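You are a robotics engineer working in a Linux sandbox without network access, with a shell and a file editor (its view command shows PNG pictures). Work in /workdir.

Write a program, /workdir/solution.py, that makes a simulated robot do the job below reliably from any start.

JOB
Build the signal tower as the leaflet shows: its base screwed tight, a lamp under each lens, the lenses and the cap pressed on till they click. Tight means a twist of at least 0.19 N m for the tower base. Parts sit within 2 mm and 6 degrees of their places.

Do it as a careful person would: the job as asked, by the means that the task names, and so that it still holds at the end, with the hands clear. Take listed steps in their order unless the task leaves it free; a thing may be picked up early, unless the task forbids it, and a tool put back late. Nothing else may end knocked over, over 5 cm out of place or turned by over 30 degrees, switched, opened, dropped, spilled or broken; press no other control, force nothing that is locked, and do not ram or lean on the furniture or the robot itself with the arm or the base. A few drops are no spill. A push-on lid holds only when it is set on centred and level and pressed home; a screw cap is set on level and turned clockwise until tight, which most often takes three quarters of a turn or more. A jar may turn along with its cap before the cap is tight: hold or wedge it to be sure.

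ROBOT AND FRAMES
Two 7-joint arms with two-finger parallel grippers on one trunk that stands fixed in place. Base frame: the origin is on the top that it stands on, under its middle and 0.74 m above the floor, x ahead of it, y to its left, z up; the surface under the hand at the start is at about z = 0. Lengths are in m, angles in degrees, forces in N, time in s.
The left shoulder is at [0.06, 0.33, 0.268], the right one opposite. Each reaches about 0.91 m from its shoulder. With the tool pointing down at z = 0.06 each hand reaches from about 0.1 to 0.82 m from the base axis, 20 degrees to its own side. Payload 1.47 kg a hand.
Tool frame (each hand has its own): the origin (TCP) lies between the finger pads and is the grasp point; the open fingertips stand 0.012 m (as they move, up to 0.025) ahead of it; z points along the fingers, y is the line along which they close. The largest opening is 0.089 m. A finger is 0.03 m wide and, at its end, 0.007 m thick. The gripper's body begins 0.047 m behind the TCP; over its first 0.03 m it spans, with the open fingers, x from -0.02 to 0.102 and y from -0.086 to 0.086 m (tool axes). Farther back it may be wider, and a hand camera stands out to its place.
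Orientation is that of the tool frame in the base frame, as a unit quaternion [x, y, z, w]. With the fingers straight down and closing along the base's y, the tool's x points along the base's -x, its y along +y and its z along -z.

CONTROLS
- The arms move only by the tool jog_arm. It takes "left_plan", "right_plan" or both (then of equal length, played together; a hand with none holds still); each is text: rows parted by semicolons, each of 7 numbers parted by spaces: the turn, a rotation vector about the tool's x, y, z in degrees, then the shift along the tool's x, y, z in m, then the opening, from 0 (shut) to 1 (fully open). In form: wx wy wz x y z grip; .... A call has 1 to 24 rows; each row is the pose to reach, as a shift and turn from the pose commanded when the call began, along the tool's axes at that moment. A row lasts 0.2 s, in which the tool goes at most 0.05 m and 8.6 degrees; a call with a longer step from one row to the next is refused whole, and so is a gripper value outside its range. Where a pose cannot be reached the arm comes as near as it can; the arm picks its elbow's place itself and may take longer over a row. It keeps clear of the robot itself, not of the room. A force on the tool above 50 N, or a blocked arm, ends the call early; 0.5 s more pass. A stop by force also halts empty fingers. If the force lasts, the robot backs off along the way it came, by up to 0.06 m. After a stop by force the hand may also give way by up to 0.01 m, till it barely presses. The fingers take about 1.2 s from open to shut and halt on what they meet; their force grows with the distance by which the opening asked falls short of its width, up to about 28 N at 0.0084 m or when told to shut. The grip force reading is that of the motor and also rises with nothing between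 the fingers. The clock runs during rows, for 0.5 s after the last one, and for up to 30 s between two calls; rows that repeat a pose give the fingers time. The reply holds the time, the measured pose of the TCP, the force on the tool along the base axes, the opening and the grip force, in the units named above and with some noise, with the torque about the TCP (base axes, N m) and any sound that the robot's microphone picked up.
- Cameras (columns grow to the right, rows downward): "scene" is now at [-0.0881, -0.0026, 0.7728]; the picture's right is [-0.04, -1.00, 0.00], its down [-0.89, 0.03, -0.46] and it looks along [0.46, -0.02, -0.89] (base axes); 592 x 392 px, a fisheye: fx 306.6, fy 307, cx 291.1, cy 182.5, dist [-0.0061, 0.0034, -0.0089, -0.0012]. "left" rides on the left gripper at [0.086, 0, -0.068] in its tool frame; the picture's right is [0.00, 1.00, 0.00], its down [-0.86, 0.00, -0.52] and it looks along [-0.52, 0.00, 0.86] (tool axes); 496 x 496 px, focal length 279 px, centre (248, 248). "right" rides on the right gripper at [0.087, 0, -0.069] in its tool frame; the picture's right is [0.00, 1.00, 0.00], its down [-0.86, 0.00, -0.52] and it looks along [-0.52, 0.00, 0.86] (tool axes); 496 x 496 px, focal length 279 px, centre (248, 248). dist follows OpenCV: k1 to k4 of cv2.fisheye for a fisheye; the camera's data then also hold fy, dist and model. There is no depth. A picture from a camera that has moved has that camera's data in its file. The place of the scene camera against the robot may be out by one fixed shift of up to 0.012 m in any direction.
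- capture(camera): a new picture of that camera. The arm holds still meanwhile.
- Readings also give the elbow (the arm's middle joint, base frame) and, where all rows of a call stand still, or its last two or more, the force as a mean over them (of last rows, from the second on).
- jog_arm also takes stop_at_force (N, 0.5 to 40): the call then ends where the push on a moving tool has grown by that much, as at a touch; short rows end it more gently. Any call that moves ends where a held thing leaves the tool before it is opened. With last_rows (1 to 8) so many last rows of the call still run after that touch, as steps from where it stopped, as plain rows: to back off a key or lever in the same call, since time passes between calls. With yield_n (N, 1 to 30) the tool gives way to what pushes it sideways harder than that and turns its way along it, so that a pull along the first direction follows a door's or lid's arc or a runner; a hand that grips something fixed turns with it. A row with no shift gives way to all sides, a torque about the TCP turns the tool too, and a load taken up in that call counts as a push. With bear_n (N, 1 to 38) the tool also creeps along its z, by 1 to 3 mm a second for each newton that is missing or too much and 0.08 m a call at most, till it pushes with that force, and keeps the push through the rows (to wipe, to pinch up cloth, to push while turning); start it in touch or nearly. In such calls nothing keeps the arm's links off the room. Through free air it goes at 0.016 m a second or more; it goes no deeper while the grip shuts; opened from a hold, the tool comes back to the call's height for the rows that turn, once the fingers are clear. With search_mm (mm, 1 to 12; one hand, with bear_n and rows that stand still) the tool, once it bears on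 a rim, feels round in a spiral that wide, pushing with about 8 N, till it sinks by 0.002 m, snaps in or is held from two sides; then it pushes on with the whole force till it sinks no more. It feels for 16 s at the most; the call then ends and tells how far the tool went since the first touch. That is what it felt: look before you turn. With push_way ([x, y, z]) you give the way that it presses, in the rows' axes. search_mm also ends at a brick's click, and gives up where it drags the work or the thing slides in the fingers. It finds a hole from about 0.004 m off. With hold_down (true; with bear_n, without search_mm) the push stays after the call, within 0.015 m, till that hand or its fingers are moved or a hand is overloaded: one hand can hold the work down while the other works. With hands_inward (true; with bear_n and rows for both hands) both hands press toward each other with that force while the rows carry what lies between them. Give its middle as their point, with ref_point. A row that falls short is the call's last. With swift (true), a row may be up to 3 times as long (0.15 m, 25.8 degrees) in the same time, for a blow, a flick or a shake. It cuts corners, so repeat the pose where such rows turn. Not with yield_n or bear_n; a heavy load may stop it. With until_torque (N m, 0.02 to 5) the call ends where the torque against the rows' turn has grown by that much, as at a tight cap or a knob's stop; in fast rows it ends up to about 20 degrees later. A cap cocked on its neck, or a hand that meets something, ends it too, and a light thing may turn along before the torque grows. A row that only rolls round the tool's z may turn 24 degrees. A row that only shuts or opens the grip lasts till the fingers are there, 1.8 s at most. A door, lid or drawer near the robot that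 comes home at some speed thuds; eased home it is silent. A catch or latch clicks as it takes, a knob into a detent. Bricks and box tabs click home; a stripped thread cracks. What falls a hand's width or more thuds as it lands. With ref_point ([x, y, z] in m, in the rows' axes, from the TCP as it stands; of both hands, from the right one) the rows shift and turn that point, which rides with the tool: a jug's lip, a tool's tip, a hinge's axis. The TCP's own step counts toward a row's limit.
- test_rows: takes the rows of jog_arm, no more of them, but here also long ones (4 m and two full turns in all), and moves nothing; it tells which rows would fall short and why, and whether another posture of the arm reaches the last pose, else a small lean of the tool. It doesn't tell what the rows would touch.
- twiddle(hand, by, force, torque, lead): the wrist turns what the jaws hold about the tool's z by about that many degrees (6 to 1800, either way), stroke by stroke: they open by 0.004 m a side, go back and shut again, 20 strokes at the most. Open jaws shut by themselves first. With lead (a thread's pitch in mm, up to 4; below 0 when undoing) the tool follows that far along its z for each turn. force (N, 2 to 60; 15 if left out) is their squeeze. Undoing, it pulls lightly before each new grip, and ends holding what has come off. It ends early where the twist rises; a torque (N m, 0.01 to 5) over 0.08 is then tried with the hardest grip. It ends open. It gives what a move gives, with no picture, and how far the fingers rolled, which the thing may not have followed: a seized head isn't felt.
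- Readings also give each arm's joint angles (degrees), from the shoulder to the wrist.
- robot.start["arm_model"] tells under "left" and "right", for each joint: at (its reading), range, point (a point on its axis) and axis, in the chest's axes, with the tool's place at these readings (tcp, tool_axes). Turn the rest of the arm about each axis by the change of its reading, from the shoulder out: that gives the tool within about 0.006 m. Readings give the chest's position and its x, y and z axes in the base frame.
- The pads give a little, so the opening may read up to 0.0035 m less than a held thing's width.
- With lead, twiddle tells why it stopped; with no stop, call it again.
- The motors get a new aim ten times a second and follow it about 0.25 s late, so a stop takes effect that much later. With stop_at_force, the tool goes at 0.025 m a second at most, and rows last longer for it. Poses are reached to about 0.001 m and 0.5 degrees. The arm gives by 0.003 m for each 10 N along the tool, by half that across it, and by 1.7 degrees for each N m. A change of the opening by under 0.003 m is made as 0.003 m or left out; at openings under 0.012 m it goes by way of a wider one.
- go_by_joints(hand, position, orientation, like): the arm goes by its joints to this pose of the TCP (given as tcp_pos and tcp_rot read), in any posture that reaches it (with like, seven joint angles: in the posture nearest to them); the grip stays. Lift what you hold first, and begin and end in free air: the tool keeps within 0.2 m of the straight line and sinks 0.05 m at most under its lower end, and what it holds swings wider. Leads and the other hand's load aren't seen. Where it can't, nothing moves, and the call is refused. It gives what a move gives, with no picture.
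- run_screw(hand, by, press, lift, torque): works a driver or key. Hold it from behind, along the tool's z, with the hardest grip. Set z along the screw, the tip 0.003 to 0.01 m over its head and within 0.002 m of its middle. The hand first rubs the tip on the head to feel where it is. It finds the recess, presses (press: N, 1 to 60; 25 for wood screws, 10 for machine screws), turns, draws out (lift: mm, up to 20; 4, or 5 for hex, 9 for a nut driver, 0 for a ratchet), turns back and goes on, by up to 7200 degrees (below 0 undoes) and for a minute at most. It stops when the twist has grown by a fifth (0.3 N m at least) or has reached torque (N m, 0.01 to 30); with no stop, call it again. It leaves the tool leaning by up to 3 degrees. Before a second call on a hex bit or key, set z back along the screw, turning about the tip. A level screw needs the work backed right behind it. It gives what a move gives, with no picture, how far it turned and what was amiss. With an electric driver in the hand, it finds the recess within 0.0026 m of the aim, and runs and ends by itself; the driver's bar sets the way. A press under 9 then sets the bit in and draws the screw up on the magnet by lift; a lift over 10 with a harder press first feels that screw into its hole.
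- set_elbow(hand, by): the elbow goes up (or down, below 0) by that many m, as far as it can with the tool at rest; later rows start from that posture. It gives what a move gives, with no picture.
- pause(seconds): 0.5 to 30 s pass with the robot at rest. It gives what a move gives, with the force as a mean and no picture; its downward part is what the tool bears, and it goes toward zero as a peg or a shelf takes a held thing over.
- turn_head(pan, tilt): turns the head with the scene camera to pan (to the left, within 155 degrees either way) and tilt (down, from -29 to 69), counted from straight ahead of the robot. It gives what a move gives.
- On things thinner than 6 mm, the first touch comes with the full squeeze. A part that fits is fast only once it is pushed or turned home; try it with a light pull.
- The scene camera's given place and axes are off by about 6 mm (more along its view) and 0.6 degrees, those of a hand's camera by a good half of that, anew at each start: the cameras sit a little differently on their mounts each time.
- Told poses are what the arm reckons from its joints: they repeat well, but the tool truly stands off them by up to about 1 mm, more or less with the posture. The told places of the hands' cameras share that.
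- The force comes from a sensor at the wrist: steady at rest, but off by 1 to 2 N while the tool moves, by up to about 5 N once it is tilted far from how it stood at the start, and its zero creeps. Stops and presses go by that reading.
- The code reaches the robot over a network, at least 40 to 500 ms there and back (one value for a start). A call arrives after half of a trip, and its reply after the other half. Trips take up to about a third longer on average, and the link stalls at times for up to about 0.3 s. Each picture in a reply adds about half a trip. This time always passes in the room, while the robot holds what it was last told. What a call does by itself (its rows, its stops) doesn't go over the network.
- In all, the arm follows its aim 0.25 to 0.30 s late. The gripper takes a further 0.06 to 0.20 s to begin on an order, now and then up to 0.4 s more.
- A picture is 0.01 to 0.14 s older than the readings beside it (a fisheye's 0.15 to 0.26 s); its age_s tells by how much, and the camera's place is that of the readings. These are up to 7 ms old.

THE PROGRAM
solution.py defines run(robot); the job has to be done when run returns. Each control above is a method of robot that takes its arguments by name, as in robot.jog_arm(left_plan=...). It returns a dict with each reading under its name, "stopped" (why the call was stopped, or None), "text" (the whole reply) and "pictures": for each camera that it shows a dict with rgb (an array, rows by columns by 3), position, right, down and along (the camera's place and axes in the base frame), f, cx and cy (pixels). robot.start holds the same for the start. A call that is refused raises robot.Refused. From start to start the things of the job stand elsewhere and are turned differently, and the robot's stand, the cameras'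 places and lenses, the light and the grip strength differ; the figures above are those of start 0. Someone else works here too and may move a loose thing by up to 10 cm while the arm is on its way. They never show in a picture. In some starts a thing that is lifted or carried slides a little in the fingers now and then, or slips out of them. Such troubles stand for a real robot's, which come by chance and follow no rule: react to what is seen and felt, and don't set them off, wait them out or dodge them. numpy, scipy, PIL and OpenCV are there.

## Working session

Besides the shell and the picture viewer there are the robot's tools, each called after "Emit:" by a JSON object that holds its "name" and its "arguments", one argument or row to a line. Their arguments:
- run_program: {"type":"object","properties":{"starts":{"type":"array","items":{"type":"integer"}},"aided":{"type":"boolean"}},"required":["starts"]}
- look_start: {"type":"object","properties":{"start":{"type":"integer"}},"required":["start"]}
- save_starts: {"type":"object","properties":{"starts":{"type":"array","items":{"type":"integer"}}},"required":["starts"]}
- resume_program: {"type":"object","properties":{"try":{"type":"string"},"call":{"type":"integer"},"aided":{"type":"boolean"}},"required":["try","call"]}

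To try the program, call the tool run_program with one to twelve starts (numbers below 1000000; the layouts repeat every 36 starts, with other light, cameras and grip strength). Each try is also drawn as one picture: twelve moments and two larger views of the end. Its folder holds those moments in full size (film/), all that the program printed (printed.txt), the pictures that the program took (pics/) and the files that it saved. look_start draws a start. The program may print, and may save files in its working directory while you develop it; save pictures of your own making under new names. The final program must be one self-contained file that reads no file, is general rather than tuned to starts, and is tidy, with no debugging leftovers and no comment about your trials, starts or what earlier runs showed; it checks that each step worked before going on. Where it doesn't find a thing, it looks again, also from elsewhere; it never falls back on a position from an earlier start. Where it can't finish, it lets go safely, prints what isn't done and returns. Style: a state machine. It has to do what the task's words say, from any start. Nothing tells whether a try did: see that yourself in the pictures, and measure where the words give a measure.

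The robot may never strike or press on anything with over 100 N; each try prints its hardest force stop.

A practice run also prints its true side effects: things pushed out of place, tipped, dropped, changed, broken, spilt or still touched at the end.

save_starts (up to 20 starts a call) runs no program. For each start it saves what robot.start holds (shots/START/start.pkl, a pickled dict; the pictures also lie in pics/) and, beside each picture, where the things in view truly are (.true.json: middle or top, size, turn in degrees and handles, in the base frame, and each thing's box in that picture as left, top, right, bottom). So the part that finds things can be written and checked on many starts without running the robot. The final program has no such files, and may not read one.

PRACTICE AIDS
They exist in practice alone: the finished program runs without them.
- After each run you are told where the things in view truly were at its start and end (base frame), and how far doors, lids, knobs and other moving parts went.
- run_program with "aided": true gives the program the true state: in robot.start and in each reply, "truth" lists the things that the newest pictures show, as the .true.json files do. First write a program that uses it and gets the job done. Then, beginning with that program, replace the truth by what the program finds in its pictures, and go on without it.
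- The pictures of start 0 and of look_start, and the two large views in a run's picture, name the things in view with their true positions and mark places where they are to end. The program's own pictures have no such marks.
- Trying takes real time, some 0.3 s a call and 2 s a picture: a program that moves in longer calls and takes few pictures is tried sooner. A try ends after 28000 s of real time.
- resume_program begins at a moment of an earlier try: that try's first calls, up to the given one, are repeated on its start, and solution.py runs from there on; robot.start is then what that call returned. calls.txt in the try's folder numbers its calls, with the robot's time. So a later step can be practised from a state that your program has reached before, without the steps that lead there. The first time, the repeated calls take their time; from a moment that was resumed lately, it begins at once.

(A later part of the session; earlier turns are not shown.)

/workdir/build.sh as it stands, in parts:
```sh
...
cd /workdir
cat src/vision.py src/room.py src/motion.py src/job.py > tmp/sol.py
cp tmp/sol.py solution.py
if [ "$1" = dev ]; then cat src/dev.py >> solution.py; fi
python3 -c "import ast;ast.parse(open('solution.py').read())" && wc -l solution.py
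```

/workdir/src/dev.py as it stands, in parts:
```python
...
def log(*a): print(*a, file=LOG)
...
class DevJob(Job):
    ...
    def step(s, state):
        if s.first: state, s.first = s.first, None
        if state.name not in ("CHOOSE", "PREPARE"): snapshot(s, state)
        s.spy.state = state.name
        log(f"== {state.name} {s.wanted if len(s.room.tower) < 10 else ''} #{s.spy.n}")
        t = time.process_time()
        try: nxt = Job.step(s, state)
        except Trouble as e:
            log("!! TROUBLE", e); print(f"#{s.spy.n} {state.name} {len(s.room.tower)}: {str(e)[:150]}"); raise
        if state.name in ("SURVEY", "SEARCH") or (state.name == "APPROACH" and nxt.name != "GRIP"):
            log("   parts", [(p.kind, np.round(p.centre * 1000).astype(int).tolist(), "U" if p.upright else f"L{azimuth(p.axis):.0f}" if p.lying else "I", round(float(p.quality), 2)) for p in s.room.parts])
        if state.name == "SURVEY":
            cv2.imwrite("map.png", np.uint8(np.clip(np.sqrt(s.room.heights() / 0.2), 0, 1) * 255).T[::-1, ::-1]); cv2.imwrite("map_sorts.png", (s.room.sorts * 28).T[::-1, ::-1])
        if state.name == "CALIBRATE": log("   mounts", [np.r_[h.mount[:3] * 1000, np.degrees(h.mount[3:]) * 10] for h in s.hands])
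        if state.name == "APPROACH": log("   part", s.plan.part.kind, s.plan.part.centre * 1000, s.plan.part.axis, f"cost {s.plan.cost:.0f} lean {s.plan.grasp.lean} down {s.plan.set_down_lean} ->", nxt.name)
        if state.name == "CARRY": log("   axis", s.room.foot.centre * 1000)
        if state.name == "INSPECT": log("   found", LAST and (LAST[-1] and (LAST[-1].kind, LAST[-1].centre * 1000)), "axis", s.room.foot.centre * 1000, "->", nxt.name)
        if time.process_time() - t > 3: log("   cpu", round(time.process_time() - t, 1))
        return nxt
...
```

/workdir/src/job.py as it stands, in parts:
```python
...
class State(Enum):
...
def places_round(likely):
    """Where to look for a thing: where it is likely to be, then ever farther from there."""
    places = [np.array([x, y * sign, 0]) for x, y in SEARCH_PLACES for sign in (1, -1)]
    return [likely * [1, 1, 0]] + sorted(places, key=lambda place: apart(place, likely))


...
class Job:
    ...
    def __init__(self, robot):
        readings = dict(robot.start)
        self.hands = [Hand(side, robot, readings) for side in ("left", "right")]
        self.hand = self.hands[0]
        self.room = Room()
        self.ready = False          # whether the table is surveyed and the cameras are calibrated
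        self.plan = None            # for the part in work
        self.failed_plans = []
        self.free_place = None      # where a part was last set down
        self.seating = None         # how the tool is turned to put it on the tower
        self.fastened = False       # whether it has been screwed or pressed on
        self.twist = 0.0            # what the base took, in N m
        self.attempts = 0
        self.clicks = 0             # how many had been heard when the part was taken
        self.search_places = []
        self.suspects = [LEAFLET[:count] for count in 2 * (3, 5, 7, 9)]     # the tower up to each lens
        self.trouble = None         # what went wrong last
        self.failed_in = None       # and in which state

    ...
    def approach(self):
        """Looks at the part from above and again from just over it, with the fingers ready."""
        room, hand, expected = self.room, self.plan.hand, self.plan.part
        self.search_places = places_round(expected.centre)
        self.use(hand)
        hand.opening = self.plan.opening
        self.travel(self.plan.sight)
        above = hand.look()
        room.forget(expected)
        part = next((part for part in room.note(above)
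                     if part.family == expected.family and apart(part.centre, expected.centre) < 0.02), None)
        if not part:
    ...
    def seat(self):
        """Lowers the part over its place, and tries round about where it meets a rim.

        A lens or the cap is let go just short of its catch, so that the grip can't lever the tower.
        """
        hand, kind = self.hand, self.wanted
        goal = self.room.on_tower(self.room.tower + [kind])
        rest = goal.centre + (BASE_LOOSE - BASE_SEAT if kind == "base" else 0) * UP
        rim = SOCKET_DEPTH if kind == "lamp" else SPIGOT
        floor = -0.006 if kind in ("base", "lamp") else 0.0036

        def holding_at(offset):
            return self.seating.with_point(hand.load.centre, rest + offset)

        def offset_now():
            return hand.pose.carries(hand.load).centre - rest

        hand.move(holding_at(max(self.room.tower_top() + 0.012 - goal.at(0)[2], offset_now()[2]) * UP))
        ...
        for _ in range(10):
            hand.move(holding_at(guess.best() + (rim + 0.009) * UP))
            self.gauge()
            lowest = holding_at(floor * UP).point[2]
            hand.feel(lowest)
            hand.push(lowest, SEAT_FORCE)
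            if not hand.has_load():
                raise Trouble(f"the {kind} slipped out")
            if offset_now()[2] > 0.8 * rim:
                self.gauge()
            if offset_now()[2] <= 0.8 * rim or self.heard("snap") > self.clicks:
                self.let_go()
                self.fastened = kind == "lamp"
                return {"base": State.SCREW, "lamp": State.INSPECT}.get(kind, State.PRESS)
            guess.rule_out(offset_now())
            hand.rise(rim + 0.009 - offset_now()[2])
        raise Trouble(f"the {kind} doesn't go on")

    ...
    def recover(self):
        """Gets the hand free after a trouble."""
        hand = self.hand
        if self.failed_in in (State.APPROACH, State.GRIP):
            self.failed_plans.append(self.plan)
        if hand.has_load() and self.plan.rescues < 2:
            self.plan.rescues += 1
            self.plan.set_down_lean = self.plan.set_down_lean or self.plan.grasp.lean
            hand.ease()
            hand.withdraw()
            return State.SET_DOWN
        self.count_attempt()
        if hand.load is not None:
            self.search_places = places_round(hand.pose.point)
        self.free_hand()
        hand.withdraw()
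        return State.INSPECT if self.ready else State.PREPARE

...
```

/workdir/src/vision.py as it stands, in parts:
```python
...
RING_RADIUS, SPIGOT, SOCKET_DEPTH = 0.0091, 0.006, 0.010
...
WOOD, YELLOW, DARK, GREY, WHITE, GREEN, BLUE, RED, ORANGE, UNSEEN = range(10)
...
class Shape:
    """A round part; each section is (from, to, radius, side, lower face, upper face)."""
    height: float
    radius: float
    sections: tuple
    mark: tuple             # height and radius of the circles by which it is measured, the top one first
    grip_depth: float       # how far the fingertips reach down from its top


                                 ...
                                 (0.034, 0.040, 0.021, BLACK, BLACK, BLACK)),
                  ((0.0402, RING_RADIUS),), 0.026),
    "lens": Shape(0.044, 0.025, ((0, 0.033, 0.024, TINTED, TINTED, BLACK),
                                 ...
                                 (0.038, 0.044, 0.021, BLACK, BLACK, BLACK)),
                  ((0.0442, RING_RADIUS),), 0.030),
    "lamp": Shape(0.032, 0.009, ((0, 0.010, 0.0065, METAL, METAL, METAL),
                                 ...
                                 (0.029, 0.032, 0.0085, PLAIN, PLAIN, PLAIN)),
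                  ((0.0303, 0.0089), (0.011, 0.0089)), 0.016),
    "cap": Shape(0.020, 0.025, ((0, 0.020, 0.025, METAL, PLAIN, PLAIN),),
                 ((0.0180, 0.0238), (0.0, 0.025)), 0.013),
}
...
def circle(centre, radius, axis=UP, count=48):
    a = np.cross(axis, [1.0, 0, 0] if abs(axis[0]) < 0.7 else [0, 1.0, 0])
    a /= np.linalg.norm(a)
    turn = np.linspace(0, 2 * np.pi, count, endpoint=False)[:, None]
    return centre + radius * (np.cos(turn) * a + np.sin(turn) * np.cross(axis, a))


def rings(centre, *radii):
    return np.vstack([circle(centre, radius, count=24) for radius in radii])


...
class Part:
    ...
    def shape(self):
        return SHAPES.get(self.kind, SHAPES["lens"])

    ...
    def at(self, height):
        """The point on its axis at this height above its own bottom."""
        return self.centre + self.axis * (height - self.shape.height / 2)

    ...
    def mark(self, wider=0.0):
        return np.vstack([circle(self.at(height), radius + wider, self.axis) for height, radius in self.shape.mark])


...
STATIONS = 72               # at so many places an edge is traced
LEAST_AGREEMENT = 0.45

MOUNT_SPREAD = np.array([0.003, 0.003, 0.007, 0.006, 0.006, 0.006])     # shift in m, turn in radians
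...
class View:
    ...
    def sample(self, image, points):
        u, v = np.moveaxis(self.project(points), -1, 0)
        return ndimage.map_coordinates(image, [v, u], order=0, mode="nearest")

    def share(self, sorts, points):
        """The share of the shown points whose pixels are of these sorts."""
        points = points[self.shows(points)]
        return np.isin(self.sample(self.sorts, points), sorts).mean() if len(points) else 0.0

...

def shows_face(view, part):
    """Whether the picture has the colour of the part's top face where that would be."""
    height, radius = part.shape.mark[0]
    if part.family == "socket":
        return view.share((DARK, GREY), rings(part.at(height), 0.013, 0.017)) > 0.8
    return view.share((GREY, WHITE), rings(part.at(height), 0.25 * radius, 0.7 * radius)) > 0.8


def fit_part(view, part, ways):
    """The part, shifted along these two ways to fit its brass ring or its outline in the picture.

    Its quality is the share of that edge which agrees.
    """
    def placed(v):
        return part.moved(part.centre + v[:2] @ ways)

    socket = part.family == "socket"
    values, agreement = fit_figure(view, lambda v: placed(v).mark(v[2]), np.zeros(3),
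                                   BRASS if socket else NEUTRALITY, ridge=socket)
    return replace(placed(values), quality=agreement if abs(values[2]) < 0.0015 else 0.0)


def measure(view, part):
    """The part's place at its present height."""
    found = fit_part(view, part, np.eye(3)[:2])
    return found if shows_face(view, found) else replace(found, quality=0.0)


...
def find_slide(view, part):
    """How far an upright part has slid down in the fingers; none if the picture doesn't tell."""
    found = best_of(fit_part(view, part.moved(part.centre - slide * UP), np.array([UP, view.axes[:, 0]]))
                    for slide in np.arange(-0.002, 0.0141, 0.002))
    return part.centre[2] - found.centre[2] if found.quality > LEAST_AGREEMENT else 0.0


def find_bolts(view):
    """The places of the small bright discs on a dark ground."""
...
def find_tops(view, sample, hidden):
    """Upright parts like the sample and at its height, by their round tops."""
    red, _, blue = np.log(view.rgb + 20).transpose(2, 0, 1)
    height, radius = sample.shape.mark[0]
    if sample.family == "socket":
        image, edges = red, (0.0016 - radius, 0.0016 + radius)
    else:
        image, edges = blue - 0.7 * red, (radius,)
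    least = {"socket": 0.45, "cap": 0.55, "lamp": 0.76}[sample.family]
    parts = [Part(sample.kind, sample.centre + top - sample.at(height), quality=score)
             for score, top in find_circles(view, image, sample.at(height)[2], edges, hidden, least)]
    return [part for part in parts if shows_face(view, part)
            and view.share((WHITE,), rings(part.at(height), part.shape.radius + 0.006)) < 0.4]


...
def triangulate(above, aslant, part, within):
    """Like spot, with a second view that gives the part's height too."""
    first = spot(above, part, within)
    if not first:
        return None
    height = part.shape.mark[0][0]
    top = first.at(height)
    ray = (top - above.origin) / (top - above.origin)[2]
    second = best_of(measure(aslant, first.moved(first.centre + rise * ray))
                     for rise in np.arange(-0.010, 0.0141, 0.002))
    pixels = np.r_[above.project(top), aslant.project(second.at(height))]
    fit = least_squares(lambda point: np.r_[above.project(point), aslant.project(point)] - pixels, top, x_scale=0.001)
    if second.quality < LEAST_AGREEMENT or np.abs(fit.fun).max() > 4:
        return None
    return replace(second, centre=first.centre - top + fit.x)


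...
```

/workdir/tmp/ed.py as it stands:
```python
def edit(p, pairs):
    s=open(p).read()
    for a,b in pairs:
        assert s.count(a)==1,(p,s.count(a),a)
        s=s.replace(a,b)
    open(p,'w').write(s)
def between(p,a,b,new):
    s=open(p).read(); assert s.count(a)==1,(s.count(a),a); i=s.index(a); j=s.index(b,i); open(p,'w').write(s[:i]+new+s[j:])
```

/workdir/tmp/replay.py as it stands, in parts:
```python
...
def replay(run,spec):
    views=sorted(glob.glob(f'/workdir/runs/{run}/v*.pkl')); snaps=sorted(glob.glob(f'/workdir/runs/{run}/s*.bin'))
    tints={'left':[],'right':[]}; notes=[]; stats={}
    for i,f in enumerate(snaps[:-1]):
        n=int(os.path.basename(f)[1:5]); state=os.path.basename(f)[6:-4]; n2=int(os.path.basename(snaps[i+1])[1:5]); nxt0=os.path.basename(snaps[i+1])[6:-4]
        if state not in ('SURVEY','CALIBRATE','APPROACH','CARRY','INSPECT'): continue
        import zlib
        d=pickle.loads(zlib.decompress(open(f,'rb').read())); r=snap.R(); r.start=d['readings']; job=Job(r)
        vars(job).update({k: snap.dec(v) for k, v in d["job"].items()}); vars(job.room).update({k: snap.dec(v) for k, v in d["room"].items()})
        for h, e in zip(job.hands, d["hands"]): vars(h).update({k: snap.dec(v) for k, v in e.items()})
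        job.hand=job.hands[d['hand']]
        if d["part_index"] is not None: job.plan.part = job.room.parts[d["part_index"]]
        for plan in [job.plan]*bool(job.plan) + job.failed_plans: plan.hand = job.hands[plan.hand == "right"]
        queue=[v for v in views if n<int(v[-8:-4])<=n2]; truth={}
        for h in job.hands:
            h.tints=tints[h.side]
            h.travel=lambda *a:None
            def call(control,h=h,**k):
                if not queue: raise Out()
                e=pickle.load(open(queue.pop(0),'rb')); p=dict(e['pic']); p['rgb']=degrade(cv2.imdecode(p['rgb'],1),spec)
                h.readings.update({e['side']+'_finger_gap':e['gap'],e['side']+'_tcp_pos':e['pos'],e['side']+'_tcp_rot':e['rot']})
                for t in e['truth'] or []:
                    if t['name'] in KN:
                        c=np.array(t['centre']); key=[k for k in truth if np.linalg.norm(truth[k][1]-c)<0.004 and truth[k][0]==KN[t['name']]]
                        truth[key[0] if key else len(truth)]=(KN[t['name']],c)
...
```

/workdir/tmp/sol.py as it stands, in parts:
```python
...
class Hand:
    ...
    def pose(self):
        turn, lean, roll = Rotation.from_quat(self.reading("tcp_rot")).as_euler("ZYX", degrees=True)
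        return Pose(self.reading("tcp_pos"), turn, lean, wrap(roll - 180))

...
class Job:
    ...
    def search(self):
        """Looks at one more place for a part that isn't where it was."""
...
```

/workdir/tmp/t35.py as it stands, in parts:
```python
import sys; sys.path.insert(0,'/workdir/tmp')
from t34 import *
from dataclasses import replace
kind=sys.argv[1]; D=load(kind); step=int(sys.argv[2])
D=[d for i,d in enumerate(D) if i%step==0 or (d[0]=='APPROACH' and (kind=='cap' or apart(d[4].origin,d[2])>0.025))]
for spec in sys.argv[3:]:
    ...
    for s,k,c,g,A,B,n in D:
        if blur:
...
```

```bash
cd /workdir && export OMP_NUM_THREADS=1 && cp -r src tmp/src_v1 && grep -n "mark" src/*.py && PYTHONPATH=tmp python3 - <<'EOF'
from ed import *
edit('src/vision.py',[
("    mark: tuple             # height and radius of the circles by which it is measured, the top one first","    mark: tuple             # height and radius of the circle by which it is measured"),
("((0.0402, RING_RADIUS),), 0.026)","(0.0402, RING_RADIUS), 0.026)"),
("((0.0442, RING_RADIUS),), 0.030)","(0.0442, RING_RADIUS), 0.030)"),
("((0.0303, 0.0089), (0.011, 0.0089)), 0.016)","(0.0297, 0.0091), 0.016)"),
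("((0.0180, 0.0238), (0.0, 0.025)), 0.013)","(0.0180, 0.0238), 0.013)"),
("        return np.vstack([circle(self.at(height), radius + wider, self.axis) for height, radius in self.shape.mark])",
 "        height, radius = self.shape.mark\n        return circle(self.at(height), radius + wider, self.axis)"),
('''def shows_face(view, part):
    """Whether the picture has the colour of the part's top face where that would be."""
    height, radius = part.shape.mark[0]
''','''def shows_face(view, part, pale=(GREY, WHITE)):
    """Whether the picture has the colour of the part's top face where that would be."""
    height, radius = part.shape.mark
'''),
("    return view.share((GREY, WHITE), rings(part.at(height), 0.25 * radius, 0.7 * radius)) > 0.8","    return view.share(pale, rings(part.at(height), 0.25 * radius, 0.7 * radius)) > 0.8"),
("to fit its brass ring or its outline in the picture.","to fit its brass ring or its top's edge in the picture."),
('''    """The part's place at its present height."""
    found = fit_part(view, part, np.eye(3)[:2])
    return found if shows_face(view, found) else replace(found, quality=0.0)''',
'''    """The part's place at its present height; it may stand in the hand's shade."""
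    found = fit_part(view, part, np.eye(3)[:2])
    return found if shows_face(view, found, pale=(DARK, GREY, WHITE)) else replace(found, quality=0.0)'''),
("if found.quality > LEAST_AGREEMENT else 0.0\n\n\ndef find_bolts","if found.quality > GOOD_AGREEMENT else 0.0\n\n\ndef find_bolts"),
("LEAST_AGREEMENT = 0.45\n","LEAST_AGREEMENT, GOOD_AGREEMENT = 0.45, 0.55\n"),
("    height, radius = sample.shape.mark[0]","    height, radius = sample.shape.mark"),
("    height = part.shape.mark[0][0]","    height = part.shape.mark[0]"),
])
edit('src/job.py',[
('''        rim = SOCKET_DEPTH if kind == "lamp" else SPIGOT
''','''        rim, entered = (SOCKET_DEPTH, 0.0062) if kind == "lamp" else (SPIGOT, 0.0048)
'''),
("            if offset_now()[2] > 0.8 * rim:","            if offset_now()[2] > entered:"),
("            if offset_now()[2] <= 0.8 * rim or","            if offset_now()[2] <= entered or"),
])
EOF
./build.sh dev && grep -n "mark" src/*.py | cut -c1-120; grep -h -A14 "== SEAT lamp" runs/0[345]*/log.txt | grep -c stop_at
```

```text
src/vision.py:58:    mark: tuple             # height and radius of the circles by which it is measured, the top one first
src/vision.py:167:    def mark(self, wider=0.0):
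src/vision.py:168:        return np.vstack([circle(self.at(height), radius + wider, self.axis) for height, radius in self.shape.mark])
src/vision.py:373:    height, radius = part.shape.mark[0]
src/vision.py:388:    values, agreement = fit_figure(view, lambda v: placed(v).mark(v[2]), np.zeros(3),
src/vision.py:566:    height, radius = sample.shape.mark[0]
src/vision.py:611:    height = part.shape.mark[0][0]
1931 solution.py
src/vision.py:58:    mark: tuple             # height and radius of the circle by which it is measured
src/vision.py:167:    def mark(self, wider=0.0):
src/vision.py:168:        height, radius = self.shape.mark
src/vision.py:374:    height, radius = part.shape.mark
src/vision.py:389:    values, agreement = fit_figure(view, lambda v: placed(v).mark(v[2]), np.zeros(3),
src/vision.py:567:    height, radius = sample.shape.mark
src/vision.py:612:    height = part.shape.mark[0]
459
```

```bash
cd /workdir && export OMP_NUM_THREADS=1 && cat > tmp/t38.py <<'EOF'
import glob,re,sys,numpy as np
np.set_printoptions(suppress=True,precision=1,linewidth=200)
first=[];later=[]
for f in sorted(glob.glob('/workdir/runs/0*/log.txt')):
    if int(f[14:17])<int(sys.argv[1]): continue
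    for blk in re.findall(r'== SEAT lamp.*?\n(.*?)\n==',open(f).read(),re.S):
        L=[l for l in blk.split('\n') if ' p[' in l]
        z=[float(re.search(r' p\[(.*?)\]',l).group(1).split()[2]) for l in L]
        feel=[i for i,l in enumerate(L) if 'stop_at' in l and 'stop_at' not in L[i-1]]
        for n,i in enumerate(feel):
            end=feel[n+1] if n+1<len(feel) else len(z)
            (later if n else first).append((min(z[i:end])-(z[i-1]-19),n+1==len(feel),f[14:-8]))
for name,X in (('first',first),('later',later)):
    o=np.array([x[0] for x in X]); print(name,len(o),np.histogram(o,np.arange(-7,15))[0]); print([(round(a,1),b,c) for a,b,c in X if a>2.2][:60])
EOF
python3 tmp/t38.py 35
```

```text
first 289 [  0   0   0   0   3  27 113 104  34   4   0   0   0   0   1   3   0   0   0   0   0]
[(2.8, True, '038_start0'), (8.6, False, '041_start1'), (8.9, False, '041_start7'), (7.6, True, '041_start7'), (2.2, True, '045_start11'), (8.8, False, '048_start91'), (2.5, True, '048_start92')]
later 16 [0 0 0 0 0 0 2 0 0 0 0 0 0 0 0 8 3 3 0 0 0]
[(8.4, False, '041_start1'), (8.5, False, '041_start1'), (8.8, False, '041_start1'), (8.3, False, '041_start1'), (8.3, False, '041_start1'), (8.8, False, '041_start7'), (8.6, False, '041_start7'), (9.8, False, '041_start7'), (9.8, False, '041_start7'), (10.0, False, '041_start7'), (10.9, False, '041_start7'), (8.6, False, '041_start7'), (9.8, False, '041_start7'), (10.4, True, '041_start7')]
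```

```bash
cd /workdir && export OMP_NUM_THREADS=1 && sed -i 's/(SOCKET_DEPTH, 0.0062)/(SOCKET_DEPTH, 0.0055)/' src/job.py && cat > tmp/t39.py <<'EOF'
import glob,re,sys,numpy as np
np.set_printoptions(suppress=True,precision=1,linewidth=200)
import collections
X=collections.defaultdict(list)
for f in sorted(glob.glob('/workdir/runs/0*/log.txt')):
    if int(f[14:17])<35: continue
    for kind,n,blk in re.findall(r'== SEAT (\w+) #(\d+)\n(.*?)\n(?===)',open(f).read(),re.S):
        if kind=='lamp': continue
        L=blk.split('\n'); feels=sum('stop_at' in l and 'stop_at' not in L[i-1] for i,l in enumerate(L)); looks=sum(' look ' in l for l in L)
        stopped=any('stopped in row' in l for l in L)
        X[kind if kind in('base','cap') else 'lens'].append((feels,looks,stopped,f[14:-8]+'#'+n))
for k,v in X.items():
    print(k,len(v),collections.Counter(x[:3] for x in v)); print('   ',[x for x in v if x[1]>1][:20])
EOF
python3 tmp/t39.py; for s in 108 111 112 115 116 118 120 123 124 125 127; do echo -n "$s: $(tail -1 runs/058_start$s/calls.txt) caps $(grep -c capture runs/058_start$s/calls.txt); "; done
```

```text
base 74 Counter({(1, 1, True): 74})
    []
lens 287 Counter({(1, 1, False): 236, (1, 1, True): 41, (0, 0, False): 5, (2, 3, False): 3, (2, 3, True): 1, (1, 2, False): 1})
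    [(2, 3, False, '035_start46#336'), (2, 3, False, '036_start53#119'), (2, 3, True, '038_start1#319'), (1, 2, False, '041_start0#193'), (2, 3, False, '052_start1026#119')]
cap 65 Counter({(1, 1, False): 58, (1, 1, True): 6, (1, 2, False): 1})
    [(1, 2, False, '048_start93#348')]
108: 424 795.2 s jog_arm caps 72; 111: 404 797.0 s jog_arm caps 72; 112: 447 947.3 s jog_arm caps 74; 115: 432 820.6 s jog_arm caps 75; 116: 426 848.0 s jog_arm caps 72; 118: 396 793.9 s jog_arm caps 72; 120: 462 984.9 s jog_arm caps 77; 123: 471 980.2 s jog_arm caps 99; 124: 428 958.5 s jog_arm caps 75; 125: 404 790.2 s jog_arm caps 72; 127: 416 844.6 s jog_arm caps 72; 
```

```bash
cd /workdir && export OMP_NUM_THREADS=1 && cat > tmp/sheet.py <<'EOF'
"""sheet.py RUN FIRST LAST [size cols]: contact sheet of a run's pictures"""
import sys,glob
from PIL import Image, ImageDraw
fs=[f for f in sorted(glob.glob(f'/workdir/runs/{sys.argv[1]}/pics/*.png')) if not f.split('/')[-1].startswith('000')][int(sys.argv[2]):int(sys.argv[3])]
S=int(sys.argv[4]) if len(sys.argv)>4 else 160; C=int(sys.argv[5]) if len(sys.argv)>5 else 10
W=Image.new('RGB',(C*S,-(-len(fs)//C)*S))
for i,f in enumerate(fs):
    im=Image.open(f).convert('RGB').resize((S,S),Image.LANCZOS); ImageDraw.Draw(im).text((3,S-13),f'{i+int(sys.argv[2])}:'+f.split('/')[-1][:5],fill=(0,0,255)); W.paste(im,((i%C)*S,(i//C)*S))
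W.save('/workdir/tmp/a.png')
EOF
python3 tmp/sheet.py 058_start123 16 99 140 11
```

```text
(no output)
```

View /workdir/tmp/a.png

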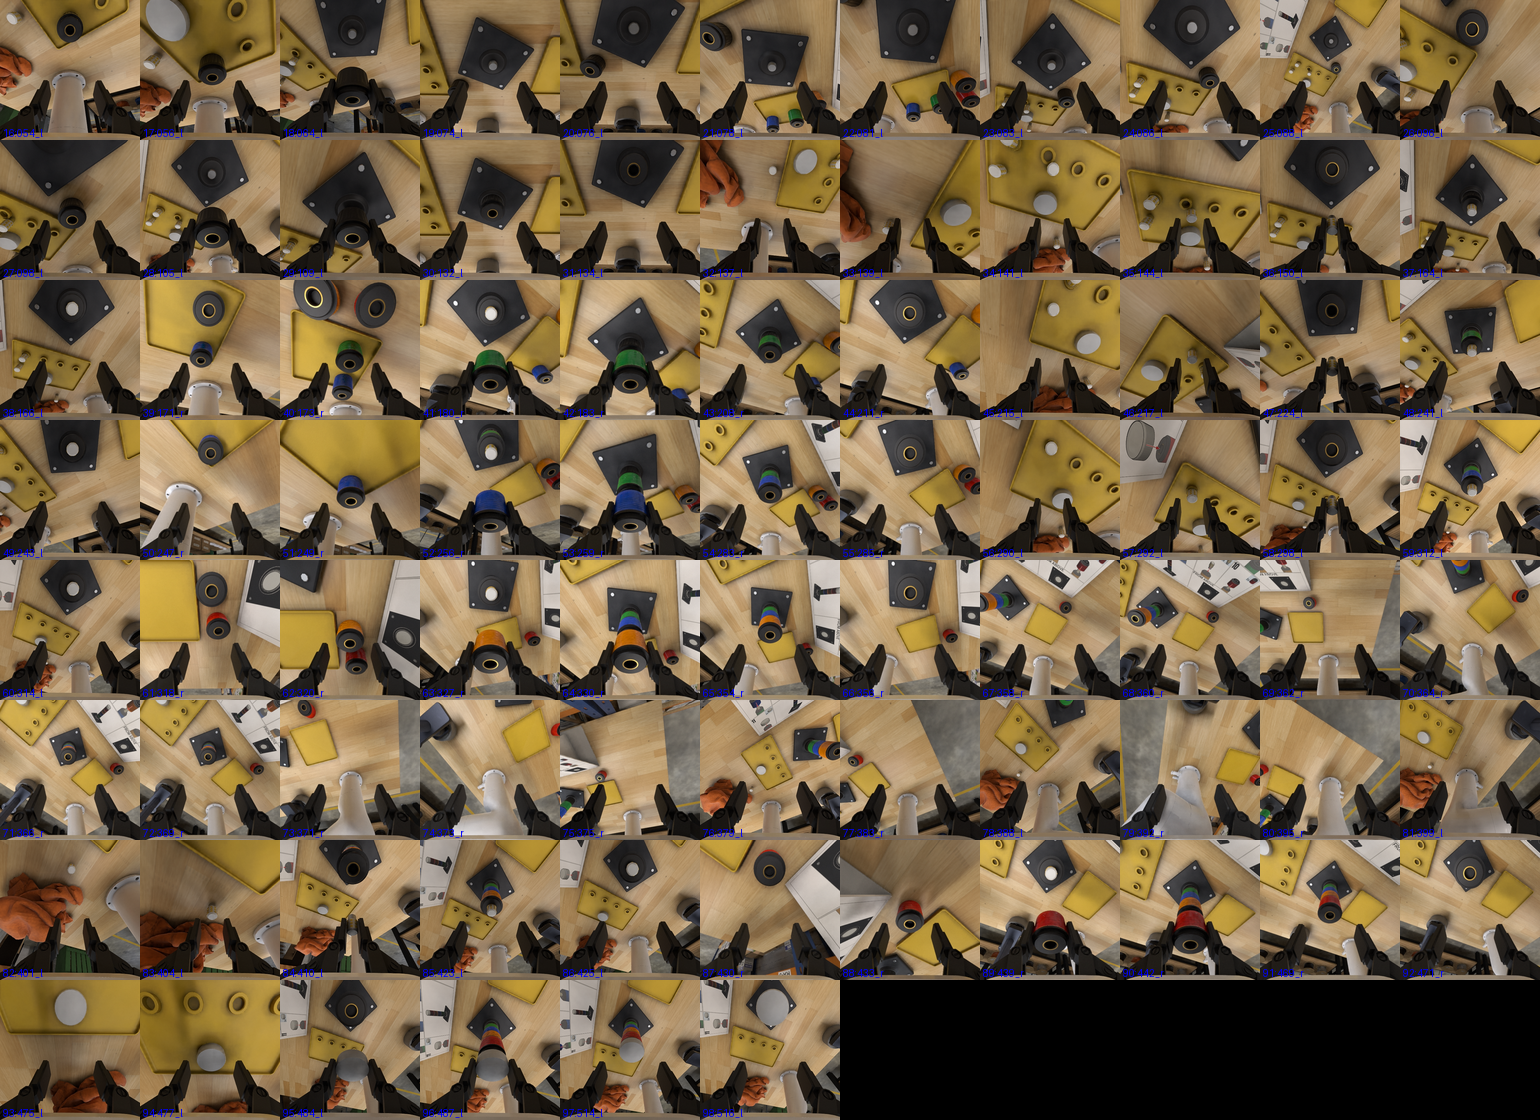

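```bash
cd /workdir && sed -n '/    def choose/,/    def approach/p' src/job.py; sed -n 48,66p runs/058_start123/calls.txt | tr '\n' ';'; cat src/room.py | sed -n '/^class Room/,$p'; python3 tmp/sheet.py 058_start120 16 77 140 11
```

```text
    def choose(self):
        """Picks the next part of the leaflet, and the hand and grasp for it."""
        if len(self.room.tower) == len(LEAFLET):
            return State.MEND if self.unlatched() > 0 and self.suspects else State.FINISH
        socket = self.wanted not in ("lamp", "cap")
        parts = [part for part in self.room.parts if part.kind == self.wanted or (socket and part.kind == "lens")]
        if not parts:
            return State.SEARCH
        self.count_attempt()
        parts = [part for part in parts if part.kind == self.wanted] or parts
        self.plan = min(map(self.plan_grasp, parts), key=lambda plan: plan.cost)
        return State.APPROACH

    def search(self):
        """Looks at one more place for a part that isn't where it was."""
        if not self.search_places:
            self.trouble = f"no {self.wanted} was found"
            return State.FINISH
        target = self.search_places.pop(0)
        self.use(self.hand_on_side(target))
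        self.room.note(self.overlook(target))
        return State.CHOOSE

    def approach(self):
48 104.9 s jog_arm;49 108.5 s jog_arm;50 108.7 s capture;51 110.6 s jog_arm;52 111.9 s jog_arm;53 113.2 s jog_arm;54 115.5 s jog_arm;55 118.2 s go_by_joints;56 124.7 s jog_arm;57 124.9 s capture;58 127.2 s jog_arm;59 127.3 s capture;60 130.9 s jog_arm;61 131.1 s capture;62 133.3 s jog_arm;63 133.5 s capture;64 138.8 s jog_arm;65 139.0 s capture;66 141.3 s jog_arm;class Room:
    """What is known of the table: the foot, the tower on it, the loose parts and all else."""

    def __init__(self):
        self.foot = None
        self.tower = []
        self.parts = []
        rows, columns = np.indices(MAP_SIZE)
        self.places = np.dstack([columns * CELL + MAP_CORNER[0], rows * CELL + MAP_CORNER[1], 0 * rows])
        self.sorts = np.full(MAP_SIZE, UNSEEN, np.uint8)
        self.leaflet = None
        self.yellow = np.zeros(MAP_SIZE, np.uint8)
        self.slant = np.full(MAP_SIZE, 1.2)         # how far from straight down each cell was seen
        self.trays = np.zeros(MAP_SIZE, np.float32)
        self.fixed_heights = np.zeros(MAP_SIZE, np.float32)

    def on_tower(self, kinds):
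        """The last of these parts, where it sits once all of them are built on the foot."""
        socket = BASE_SEAT + SPIGOT
        for kind in kinds:
            height = SHAPES.get(kind, SHAPES["lens"]).height
            bottom = socket - (SOCKET_DEPTH if kind == "lamp" else SPIGOT)
            if kind != "lamp":
                socket = bottom + height
        return Part(kinds[-1], self.foot.centre + (bottom + height / 2) * UP)

    def tower_top(self):
        return self.on_tower(self.tower).top[2] if self.tower else STUD_TOP

    def ground(self, point):
        """The height of what a part at this place stands on."""
        if self.foot and lookup(footprint(self.foot.plate(wider=0.006)), point):
            return PLATE_TOP
        return TRAY_FLOOR if lookup(self.trays, point) else 0.0

    def fixtures(self):
        """The outlines of the things that aren't loose parts."""
        outlines = [column((0, 0), TRUNK_RADIUS, 0.25)]
        outlines += [column(pedestal, PEDESTAL_RADIUS, 0.25) for pedestal in PEDESTALS.values()]
        if self.foot:
            outlines.append(column(self.foot.centre, 0.028 if self.tower else 0.012, self.tower_top()))
        if self.leaflet is not None:
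            outlines.append(self.leaflet)
        return outlines

    def chart(self, views):
        """Enters the leaflet and other big things that these views show."""
        places = self.places.reshape(-1, 3)
        for view in views:
            shown = view.shows(places) & (np.linalg.norm(places - view.origin, axis=1) < 1.6 * view.origin[2])
            sorts = np.where(shown, view.sample(view.sorts, places), UNSEEN).reshape(MAP_SIZE)
            news = (self.sorts == UNSEEN) | np.isin(sorts, (WOOD, YELLOW))
            self.sorts[news] = sorts[news]
        self.fixed_heights[:] = 0
        self.chart_leaflet()
        odd = ~np.isin(self.sorts, (WOOD, YELLOW, UNSEEN)) & (self.fixed_heights == 0)
        odd &= ~np.isin(self.sorts, (DARK, GREY)) & (self.places[..., 0] > 0.15)
        odd = cv2.morphologyEx(np.uint8(odd), cv2.MORPH_CLOSE, disc(0.006 / CELL))
        self.fixed_heights[cv2.morphologyEx(odd, cv2.MORPH_OPEN, disc(0.035 / CELL)) > 0] = CLUTTER_HEIGHT
        self.fixed_heights[footprint(column((0, 0), TRUNK_RADIUS, 0))] = 0.8
        for pedestal in PEDESTALS.values():
            self.fixed_heights[footprint(column(pedestal, PEDESTAL_RADIUS, 0))] = 0.35

    def chart_trays(self, view):
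        """Enters the trays' floors and rims, going by the steepest view of each cell."""
        places = (self.places + TRAY_RIM / 2 * UP).reshape(-1, 3)
        slant = np.hypot(*(places - view.origin).T[:2]).reshape(MAP_SIZE) / view.origin[2]
        doubtful = (view.sorts == WOOD) & (view.paleness < 0.48)        # sheen or shadow
        sorts = view.sample(np.where(doubtful, UNSEEN, view.sorts), places).reshape(MAP_SIZE)
        news = (np.isin(sorts, (WOOD, YELLOW)) & view.shows(places).reshape(MAP_SIZE)
                & (slant < np.maximum(self.slant, 0.45)))
        self.yellow[news], self.slant[news] = sorts[news] == YELLOW, slant[news]
        yellow = cv2.morphologyEx(self.yellow, cv2.MORPH_OPEN, disc(1))
        trays = np.zeros(MAP_SIZE, np.uint8)
        for contour in cv2.findContours(yellow, cv2.RETR_EXTERNAL, cv2.CHAIN_APPROX_SIMPLE)[0]:
            if cv2.contourArea(contour) * CELL ** 2 > 0.008:
                middle, sides, angle = cv2.minAreaRect(contour)
                sides = [min(TRAY_SIDES, key=lambda known: abs(known - side * CELL)) / CELL for side in sides]
                fill_hull(trays, cv2.boxPoints((middle, sides, angle)), 1)
        self.trays = np.float32(np.where(cv2.erode(trays, disc(0.008 / CELL)), TRAY_FLOOR, TRAY_RIM * trays))

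    def chart_leaflet(self):
        """The leaflet leans back from a long white edge ahead of the robot."""
        width, band = int(LEAFLET_WIDTH / CELL), 10
        whiteness = np.float32(self.sorts == WHITE) - np.isin(self.sorts, (WOOD, YELLOW))
        pattern = np.float32(np.hstack([-np.ones((width, band)), np.ones((width, band))]))
        _, score, _, (col, row) = cv2.minMaxLoc(cv2.matchTemplate(whiteness, pattern, cv2.TM_CCORR))
        if score < 0.2 * pattern.size:
            return
        corner = self.places[row, col + band] - [0.004, 0.012, 0]
        self.leaflet = corner + np.array([[t * LEAFLET_DEPTH, y, t * top] for t in np.linspace(0, 1, 8)
                                          for y in np.linspace(0, LEAFLET_WIDTH + 0.024, 12)
                                          for top in (0, LEAFLET_HEIGHT)])
        under = footprint(self.leaflet)
        rise = (self.places[..., 0] - corner[0]) * LEAFLET_HEIGHT / LEAFLET_DEPTH
        self.fixed_heights[under] = np.maximum(rise[under], 0.015)

    def note(self, view):
        """Takes in what a view shows of the trays, the foot and the loose parts; returns the parts seen."""
        self.chart_trays(view)
        self.foot = find_foot(view) or self.foot
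        seen = [part for part in find_parts(view, self.fixtures(), self.foot)
                if part.upright or not any(old.upright and part.overlaps(old) for old in self.parts)]
        kept = []
        for old in self.parts:
            same = [part for part in seen if part.overlaps(old)]
            if same and same[0].family == old.family == "socket":
                same[0].identify(same[0].wall + old.wall)
            face = rings(old.top if old.upright else old.centre, 0.3 * old.shape.radius, 0.7 * old.shape.radius)
            gone = view.shows(face).all() and view.share((WOOD, YELLOW), face) > 0.9
            if not same and not gone:
                kept.append(old)
        for part in seen:
            top = self.ground(part.centre) + 2 * part.half_height
            part.centre = view.locate(view.project(part.top), top) - part.half_height * UP
        self.parts = [part for part in kept + seen if not (self.foot and apart(part.centre, self.foot.centre) < 0.02)]
        return seen

    def forget(self, part):
        self.parts = [other for other in self.parts if apart(other.centre, part.centre) > part.shape.radius]

    def heights(self, without=None, tower=True):
        """The height of what stands on each cell of the map."""
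        heights = np.maximum(self.fixed_heights, self.trays)
        things = [(part.outline(), part.top[2] + 0.003) for part in self.parts if part is not without]
        if self.foot:
            things.append((self.foot.plate(), PLATE_TOP))
            things.append((column(self.foot.centre, 0.033, 0), BASE_SEAT))
            if tower:
                things.append((column(self.foot.centre, 0.026, 0), self.tower_top()))
        for outline, top in things:
            under = footprint(outline)
            heights[under] = np.maximum(heights[under], top)
        if without:
            under = footprint(without.outline())
            heights[under] = np.minimum(heights[under], self.ground(without.centre))
        return heights


class Clearance:
    """Tells how near points come to the things on a map of heights."""

    def __init__(self, heights):
        self.widened = {margin: cv2.dilate(heights, disc(margin / CELL)) for margin in MARGINS}

    def depth(self, points, margin):
        """How far the points would have to rise to keep this distance from all things."""
        return float((lookup(self.widened[margin], points) - points[:, 2]).max())

    def cost(self, points):
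        depths = {margin: max(self.depth(points, margin), 0.0) for margin in MARGINS}
        return (sum(MARGINS[margin] * min(depth / 0.004, 1.0) for margin, depth in depths.items())
                + 2000 * depths[min(MARGINS)])
```

View /workdir/tmp/a.png

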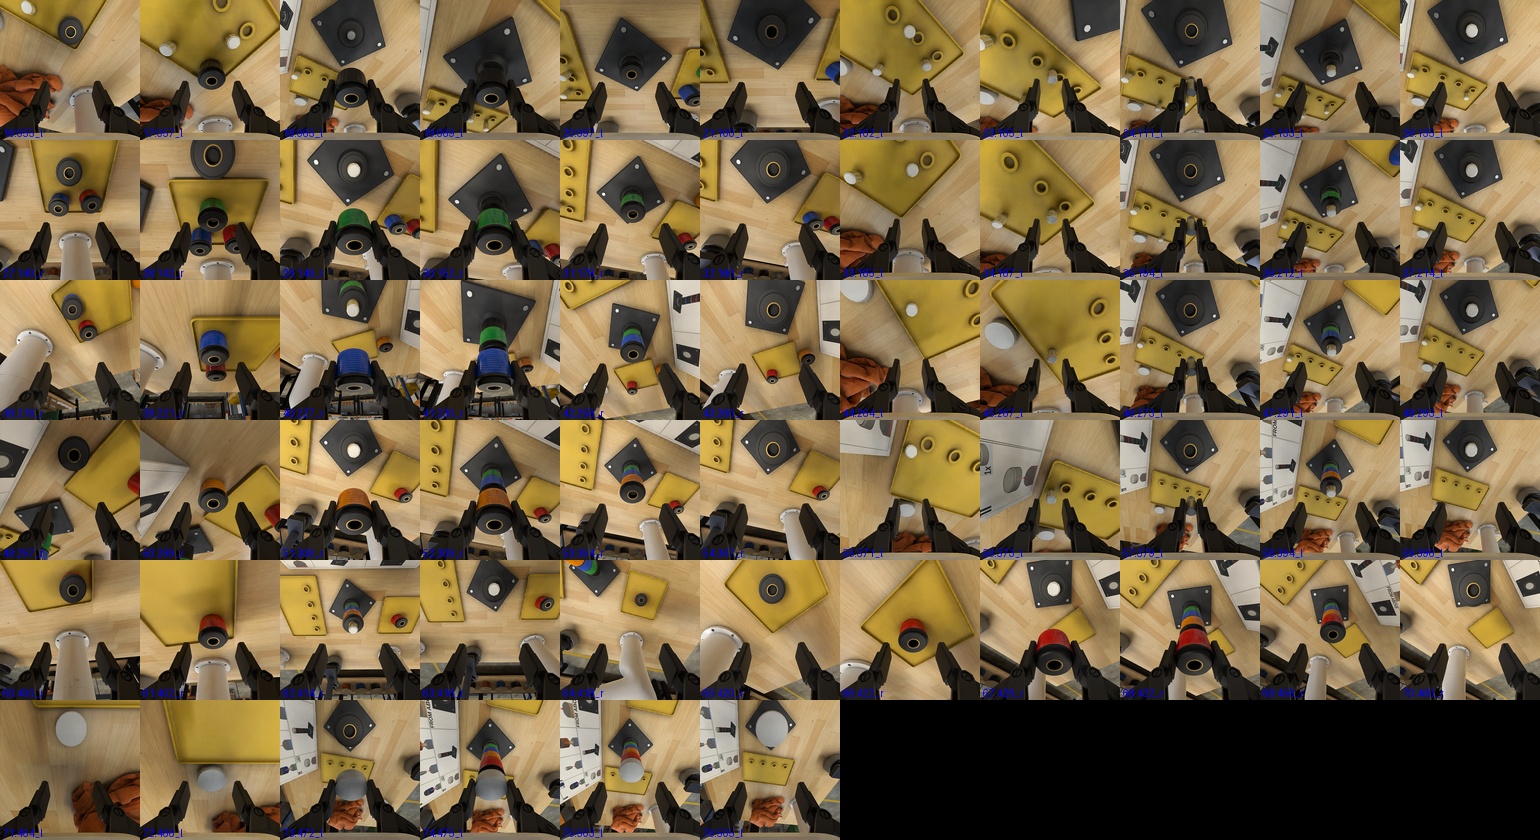

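```bash
cd /workdir && export OMP_NUM_THREADS=1 && PYTHONPATH=tmp python3 - <<'EOF'
from ed import *
edit('src/job.py',[
("        self.search_places = []\n","        self.search_places = {}     # for each kind of part, where it is still to be looked for\n"),
('''        if not self.search_places:
            self.trouble = f"no {self.wanted} was found"
            return State.FINISH
        target = self.search_places.pop(0)
''','''        places = self.search_places.setdefault(self.wanted, places_round(self.room.foot.centre))
        if not places:
            self.trouble = f"no {self.wanted} was found"
            return State.FINISH
        target = places.pop(0)
'''),
("        self.search_places = places_round(expected.centre)","        self.search_places[self.wanted] = places_round(expected.centre)"),
("            self.search_places = places_round(hand.pose.point)","            self.search_places[self.wanted] = places_round(hand.pose.point)"),
('''        """Gets the hand free after a trouble."""
        hand = self.hand
''','''        """Gets the hand free after a trouble."""
        hand = self.hand
        print(f"Trouble after {len(self.room.tower)} parts, in {self.failed_in.name}: {self.trouble}.")
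'''),
])
edit('src/dev.py',[('''log("!! TROUBLE", e); print(f"#{s.spy.n} {state.name} {len(s.room.tower)}: {str(e)[:150]}"); raise''','''log("!! TROUBLE", e); print(f"#{s.spy.n}", end=" "); raise''')])
EOF
sed -i 's/vars(job).update({k: snap.dec(v) for k, v in d\["job"\].items()});/vars(job).update({k: snap.dec(v) for k, v in d["job"].items()}); job.search_places={};/' tmp/replay.py
./build.sh dev && time (python3 tmp/replay.py none 052_start95 052_start1007 059_start121 > tmp/o1.txt & python3 tmp/replay.py none 052_start1026 052_start1050 048_start91 > tmp/o2.txt; wait); cut -c1-400 tmp/o1.txt tmp/o2.txt
```

```text
1933 solution.pyTraceback (most recent call last):
  File "/workdir/tmp/replay.py", line 79, in <module>
    for run in sys.argv[2:]: replay(run,sys.argv[1])
                             ~~~~~~^^^^^^^^^^^^^^^^^
  File "/workdir/tmp/replay.py", line 51, in replay
    try: nxt=job.step(State[state]).name
             ~~~~~~~~^^^^^^^^^^^^^^
  File "/workdir/tmp/sol.py", line 1335, in step
    return getattr(self, state.name.lower())()
           ~~~~~~~~~~~~~~~~~~~~~~~~~~~~~~~~~^^
  File "/workdir/tmp/sol.py", line 1477, in survey
    self.use(hand)
    ~~~~~~~~^^^^^^
  File "/workdir/tmp/sol.py", line 1363, in use
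    self.hand.park()
    ~~~~~~~~~~~~~~^^
  File "/workdir/tmp/sol.py", line 1164, in park
    self.drive("go_by_joints", position=self.parking.point.tolist(), like=PARK_POSTURE,
    ~~~~~~~~~~^^^^^^^^^^^^^^^^^^^^^^^^^^^^^^^^^^^^^^^^^^^^^^^^^^^^^^^^^^^^^^^^^^^^^^^^^
               orientation=Rotation.from_matrix(self.parking.axes).as_quat().tolist())
               ^^^^^^^^^^^^^^^^^^^^^^^^^^^^^^^^^^^^^^^^^^^^^^^^^^^^^^^^^^^^^^^^^^^^^^^
  File "/workdir/tmp/sol.py", line 1043, in drive
    stopped = self.call(control, hand=self.side, **arguments)["stopped"]
              ~~~~~~~~~~~~~~~~~~~~~~~~~~~~~~~~~~~~~~~~~~~~~~~^^^^^^^^^^^
KeyError: 'stopped'
Traceback (most recent call last):
  File "/workdir/tmp/replay.py", line 79, in <module>
    for run in sys.argv[2:]: replay(run,sys.argv[1])
                             ~~~~~~^^^^^^^^^^^^^^^^^
  File "/workdir/tmp/replay.py", line 51, in replay
    try: nxt=job.step(State[state]).name
             ~~~~~~~~^^^^^^^^^^^^^^
  File "/workdir/tmp/sol.py", line 1335, in step
    return getattr(self, state.name.lower())()
           ~~~~~~~~~~~~~~~~~~~~~~~~~~~~~~~~~^^
  File "/workdir/tmp/sol.py", line 1477, in survey
    self.use(hand)
    ~~~~~~~~^^^^^^
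  File "/workdir/tmp/sol.py", line 1363, in use
    self.hand.park()
    ~~~~~~~~~~~~~~^^
  File "/workdir/tmp/sol.py", line 1164, in park
    self.drive("go_by_joints", position=self.parking.point.tolist(), like=PARK_POSTURE,
    ~~~~~~~~~~^^^^^^^^^^^^^^^^^^^^^^^^^^^^^^^^^^^^^^^^^^^^^^^^^^^^^^^^^^^^^^^^^^^^^^^^^
  File "/workdir/tmp/sol.py", line 1043, in drive
    stopped = self.call(control, hand=self.side, **arguments)["stopped"]
              ~~~~~~~~~~~~~~~~~~~~~~~~~~~~~~~~~~~~~~~~~~~~~~~^^^^^^^^^^^
KeyError: 'stopped'

real	0m1.041s
user	0m1.770s
sys	0m0.195s
```

```bash
cd /workdir && export OMP_NUM_THREADS=1 && sed -i 's/            h.travel=lambda \*a:None/            h.travel=h.park=lambda *a:None/' tmp/replay.py; time (python3 tmp/replay.py none 052_start95 052_start1007 059_start121 > tmp/o1.txt & python3 tmp/replay.py none 052_start1026 052_start1050 048_start91 > tmp/o2.txt; wait); cut -c1-400 tmp/o1.txt tmp/o2.txt; cat tmp/chk.py | head -30
```

```text
start95 tray 72.93 part 1.89 axis 1.85 top 1.78 q -0.99 | 
start1007 tray 72.93 part 2.08 axis 1.36 top 1.50 q -0.94 | 
start121 tray 72.92 part 1.95 axis 1.58 top 1.86 q -0.94 | SUR#4 phantom lamp[ 412.5 -142.9    9. ]L
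start1026 tray 72.93 part 1.56 axis 1.42 top 1.56 q -0.90 | 
start1050 tray 72.93 part 1.35 axis 1.17 top 1.46 q -0.94 | 
start91 tray 72.93 part 3.28 axis 2.10 top 2.19 q -0.92 | 
import sys,re,numpy as np
for r in sys.argv[1:]:
    L=open(r+'/log.txt').read().split('\n')
    txt='\n'.join(L)
    heard=re.findall(r'heard[^\]]*',txt)
    other=[h for h in heard if not re.fullmatch(r"heard: snap'",h)]
    tz=[re.search(r'Tz(\S+)',l).group(1) for l in L if 'until_torque' in l]
    F=[(np.abs(np.array(m.group(1).split(),float)),l) for l in L for m in [re.search(r'F\[([^\]]*)\]',l)] if m]
    states=re.findall(r'== (\w+)',txt)
    extra={s:states.count(s)-n for s,n in dict(APPROACH=10,GRIP=10,CARRY=10,SEAT=10,PRESS=5,SCREW=1,INSPECT=10,SET_DOWN=0,SEARCH=0,RECOVER=0,CLEAR=0,MEND=0).items() if states.count(s)!=n}
    print(r.split('/')[-1],'snaps',txt.count('snap'),'Tz',tz,'Fz',max(f[0][2] for f in F),'Fxy',round(max(np.hypot(*f[0][:2]) for f in F),1),extra,other,'cpu',max(map(float,re.findall(r'cpu (\S+)',txt)),default=0))
real	1m23.087s
user	2m40.398s
sys	0m2.178s
```

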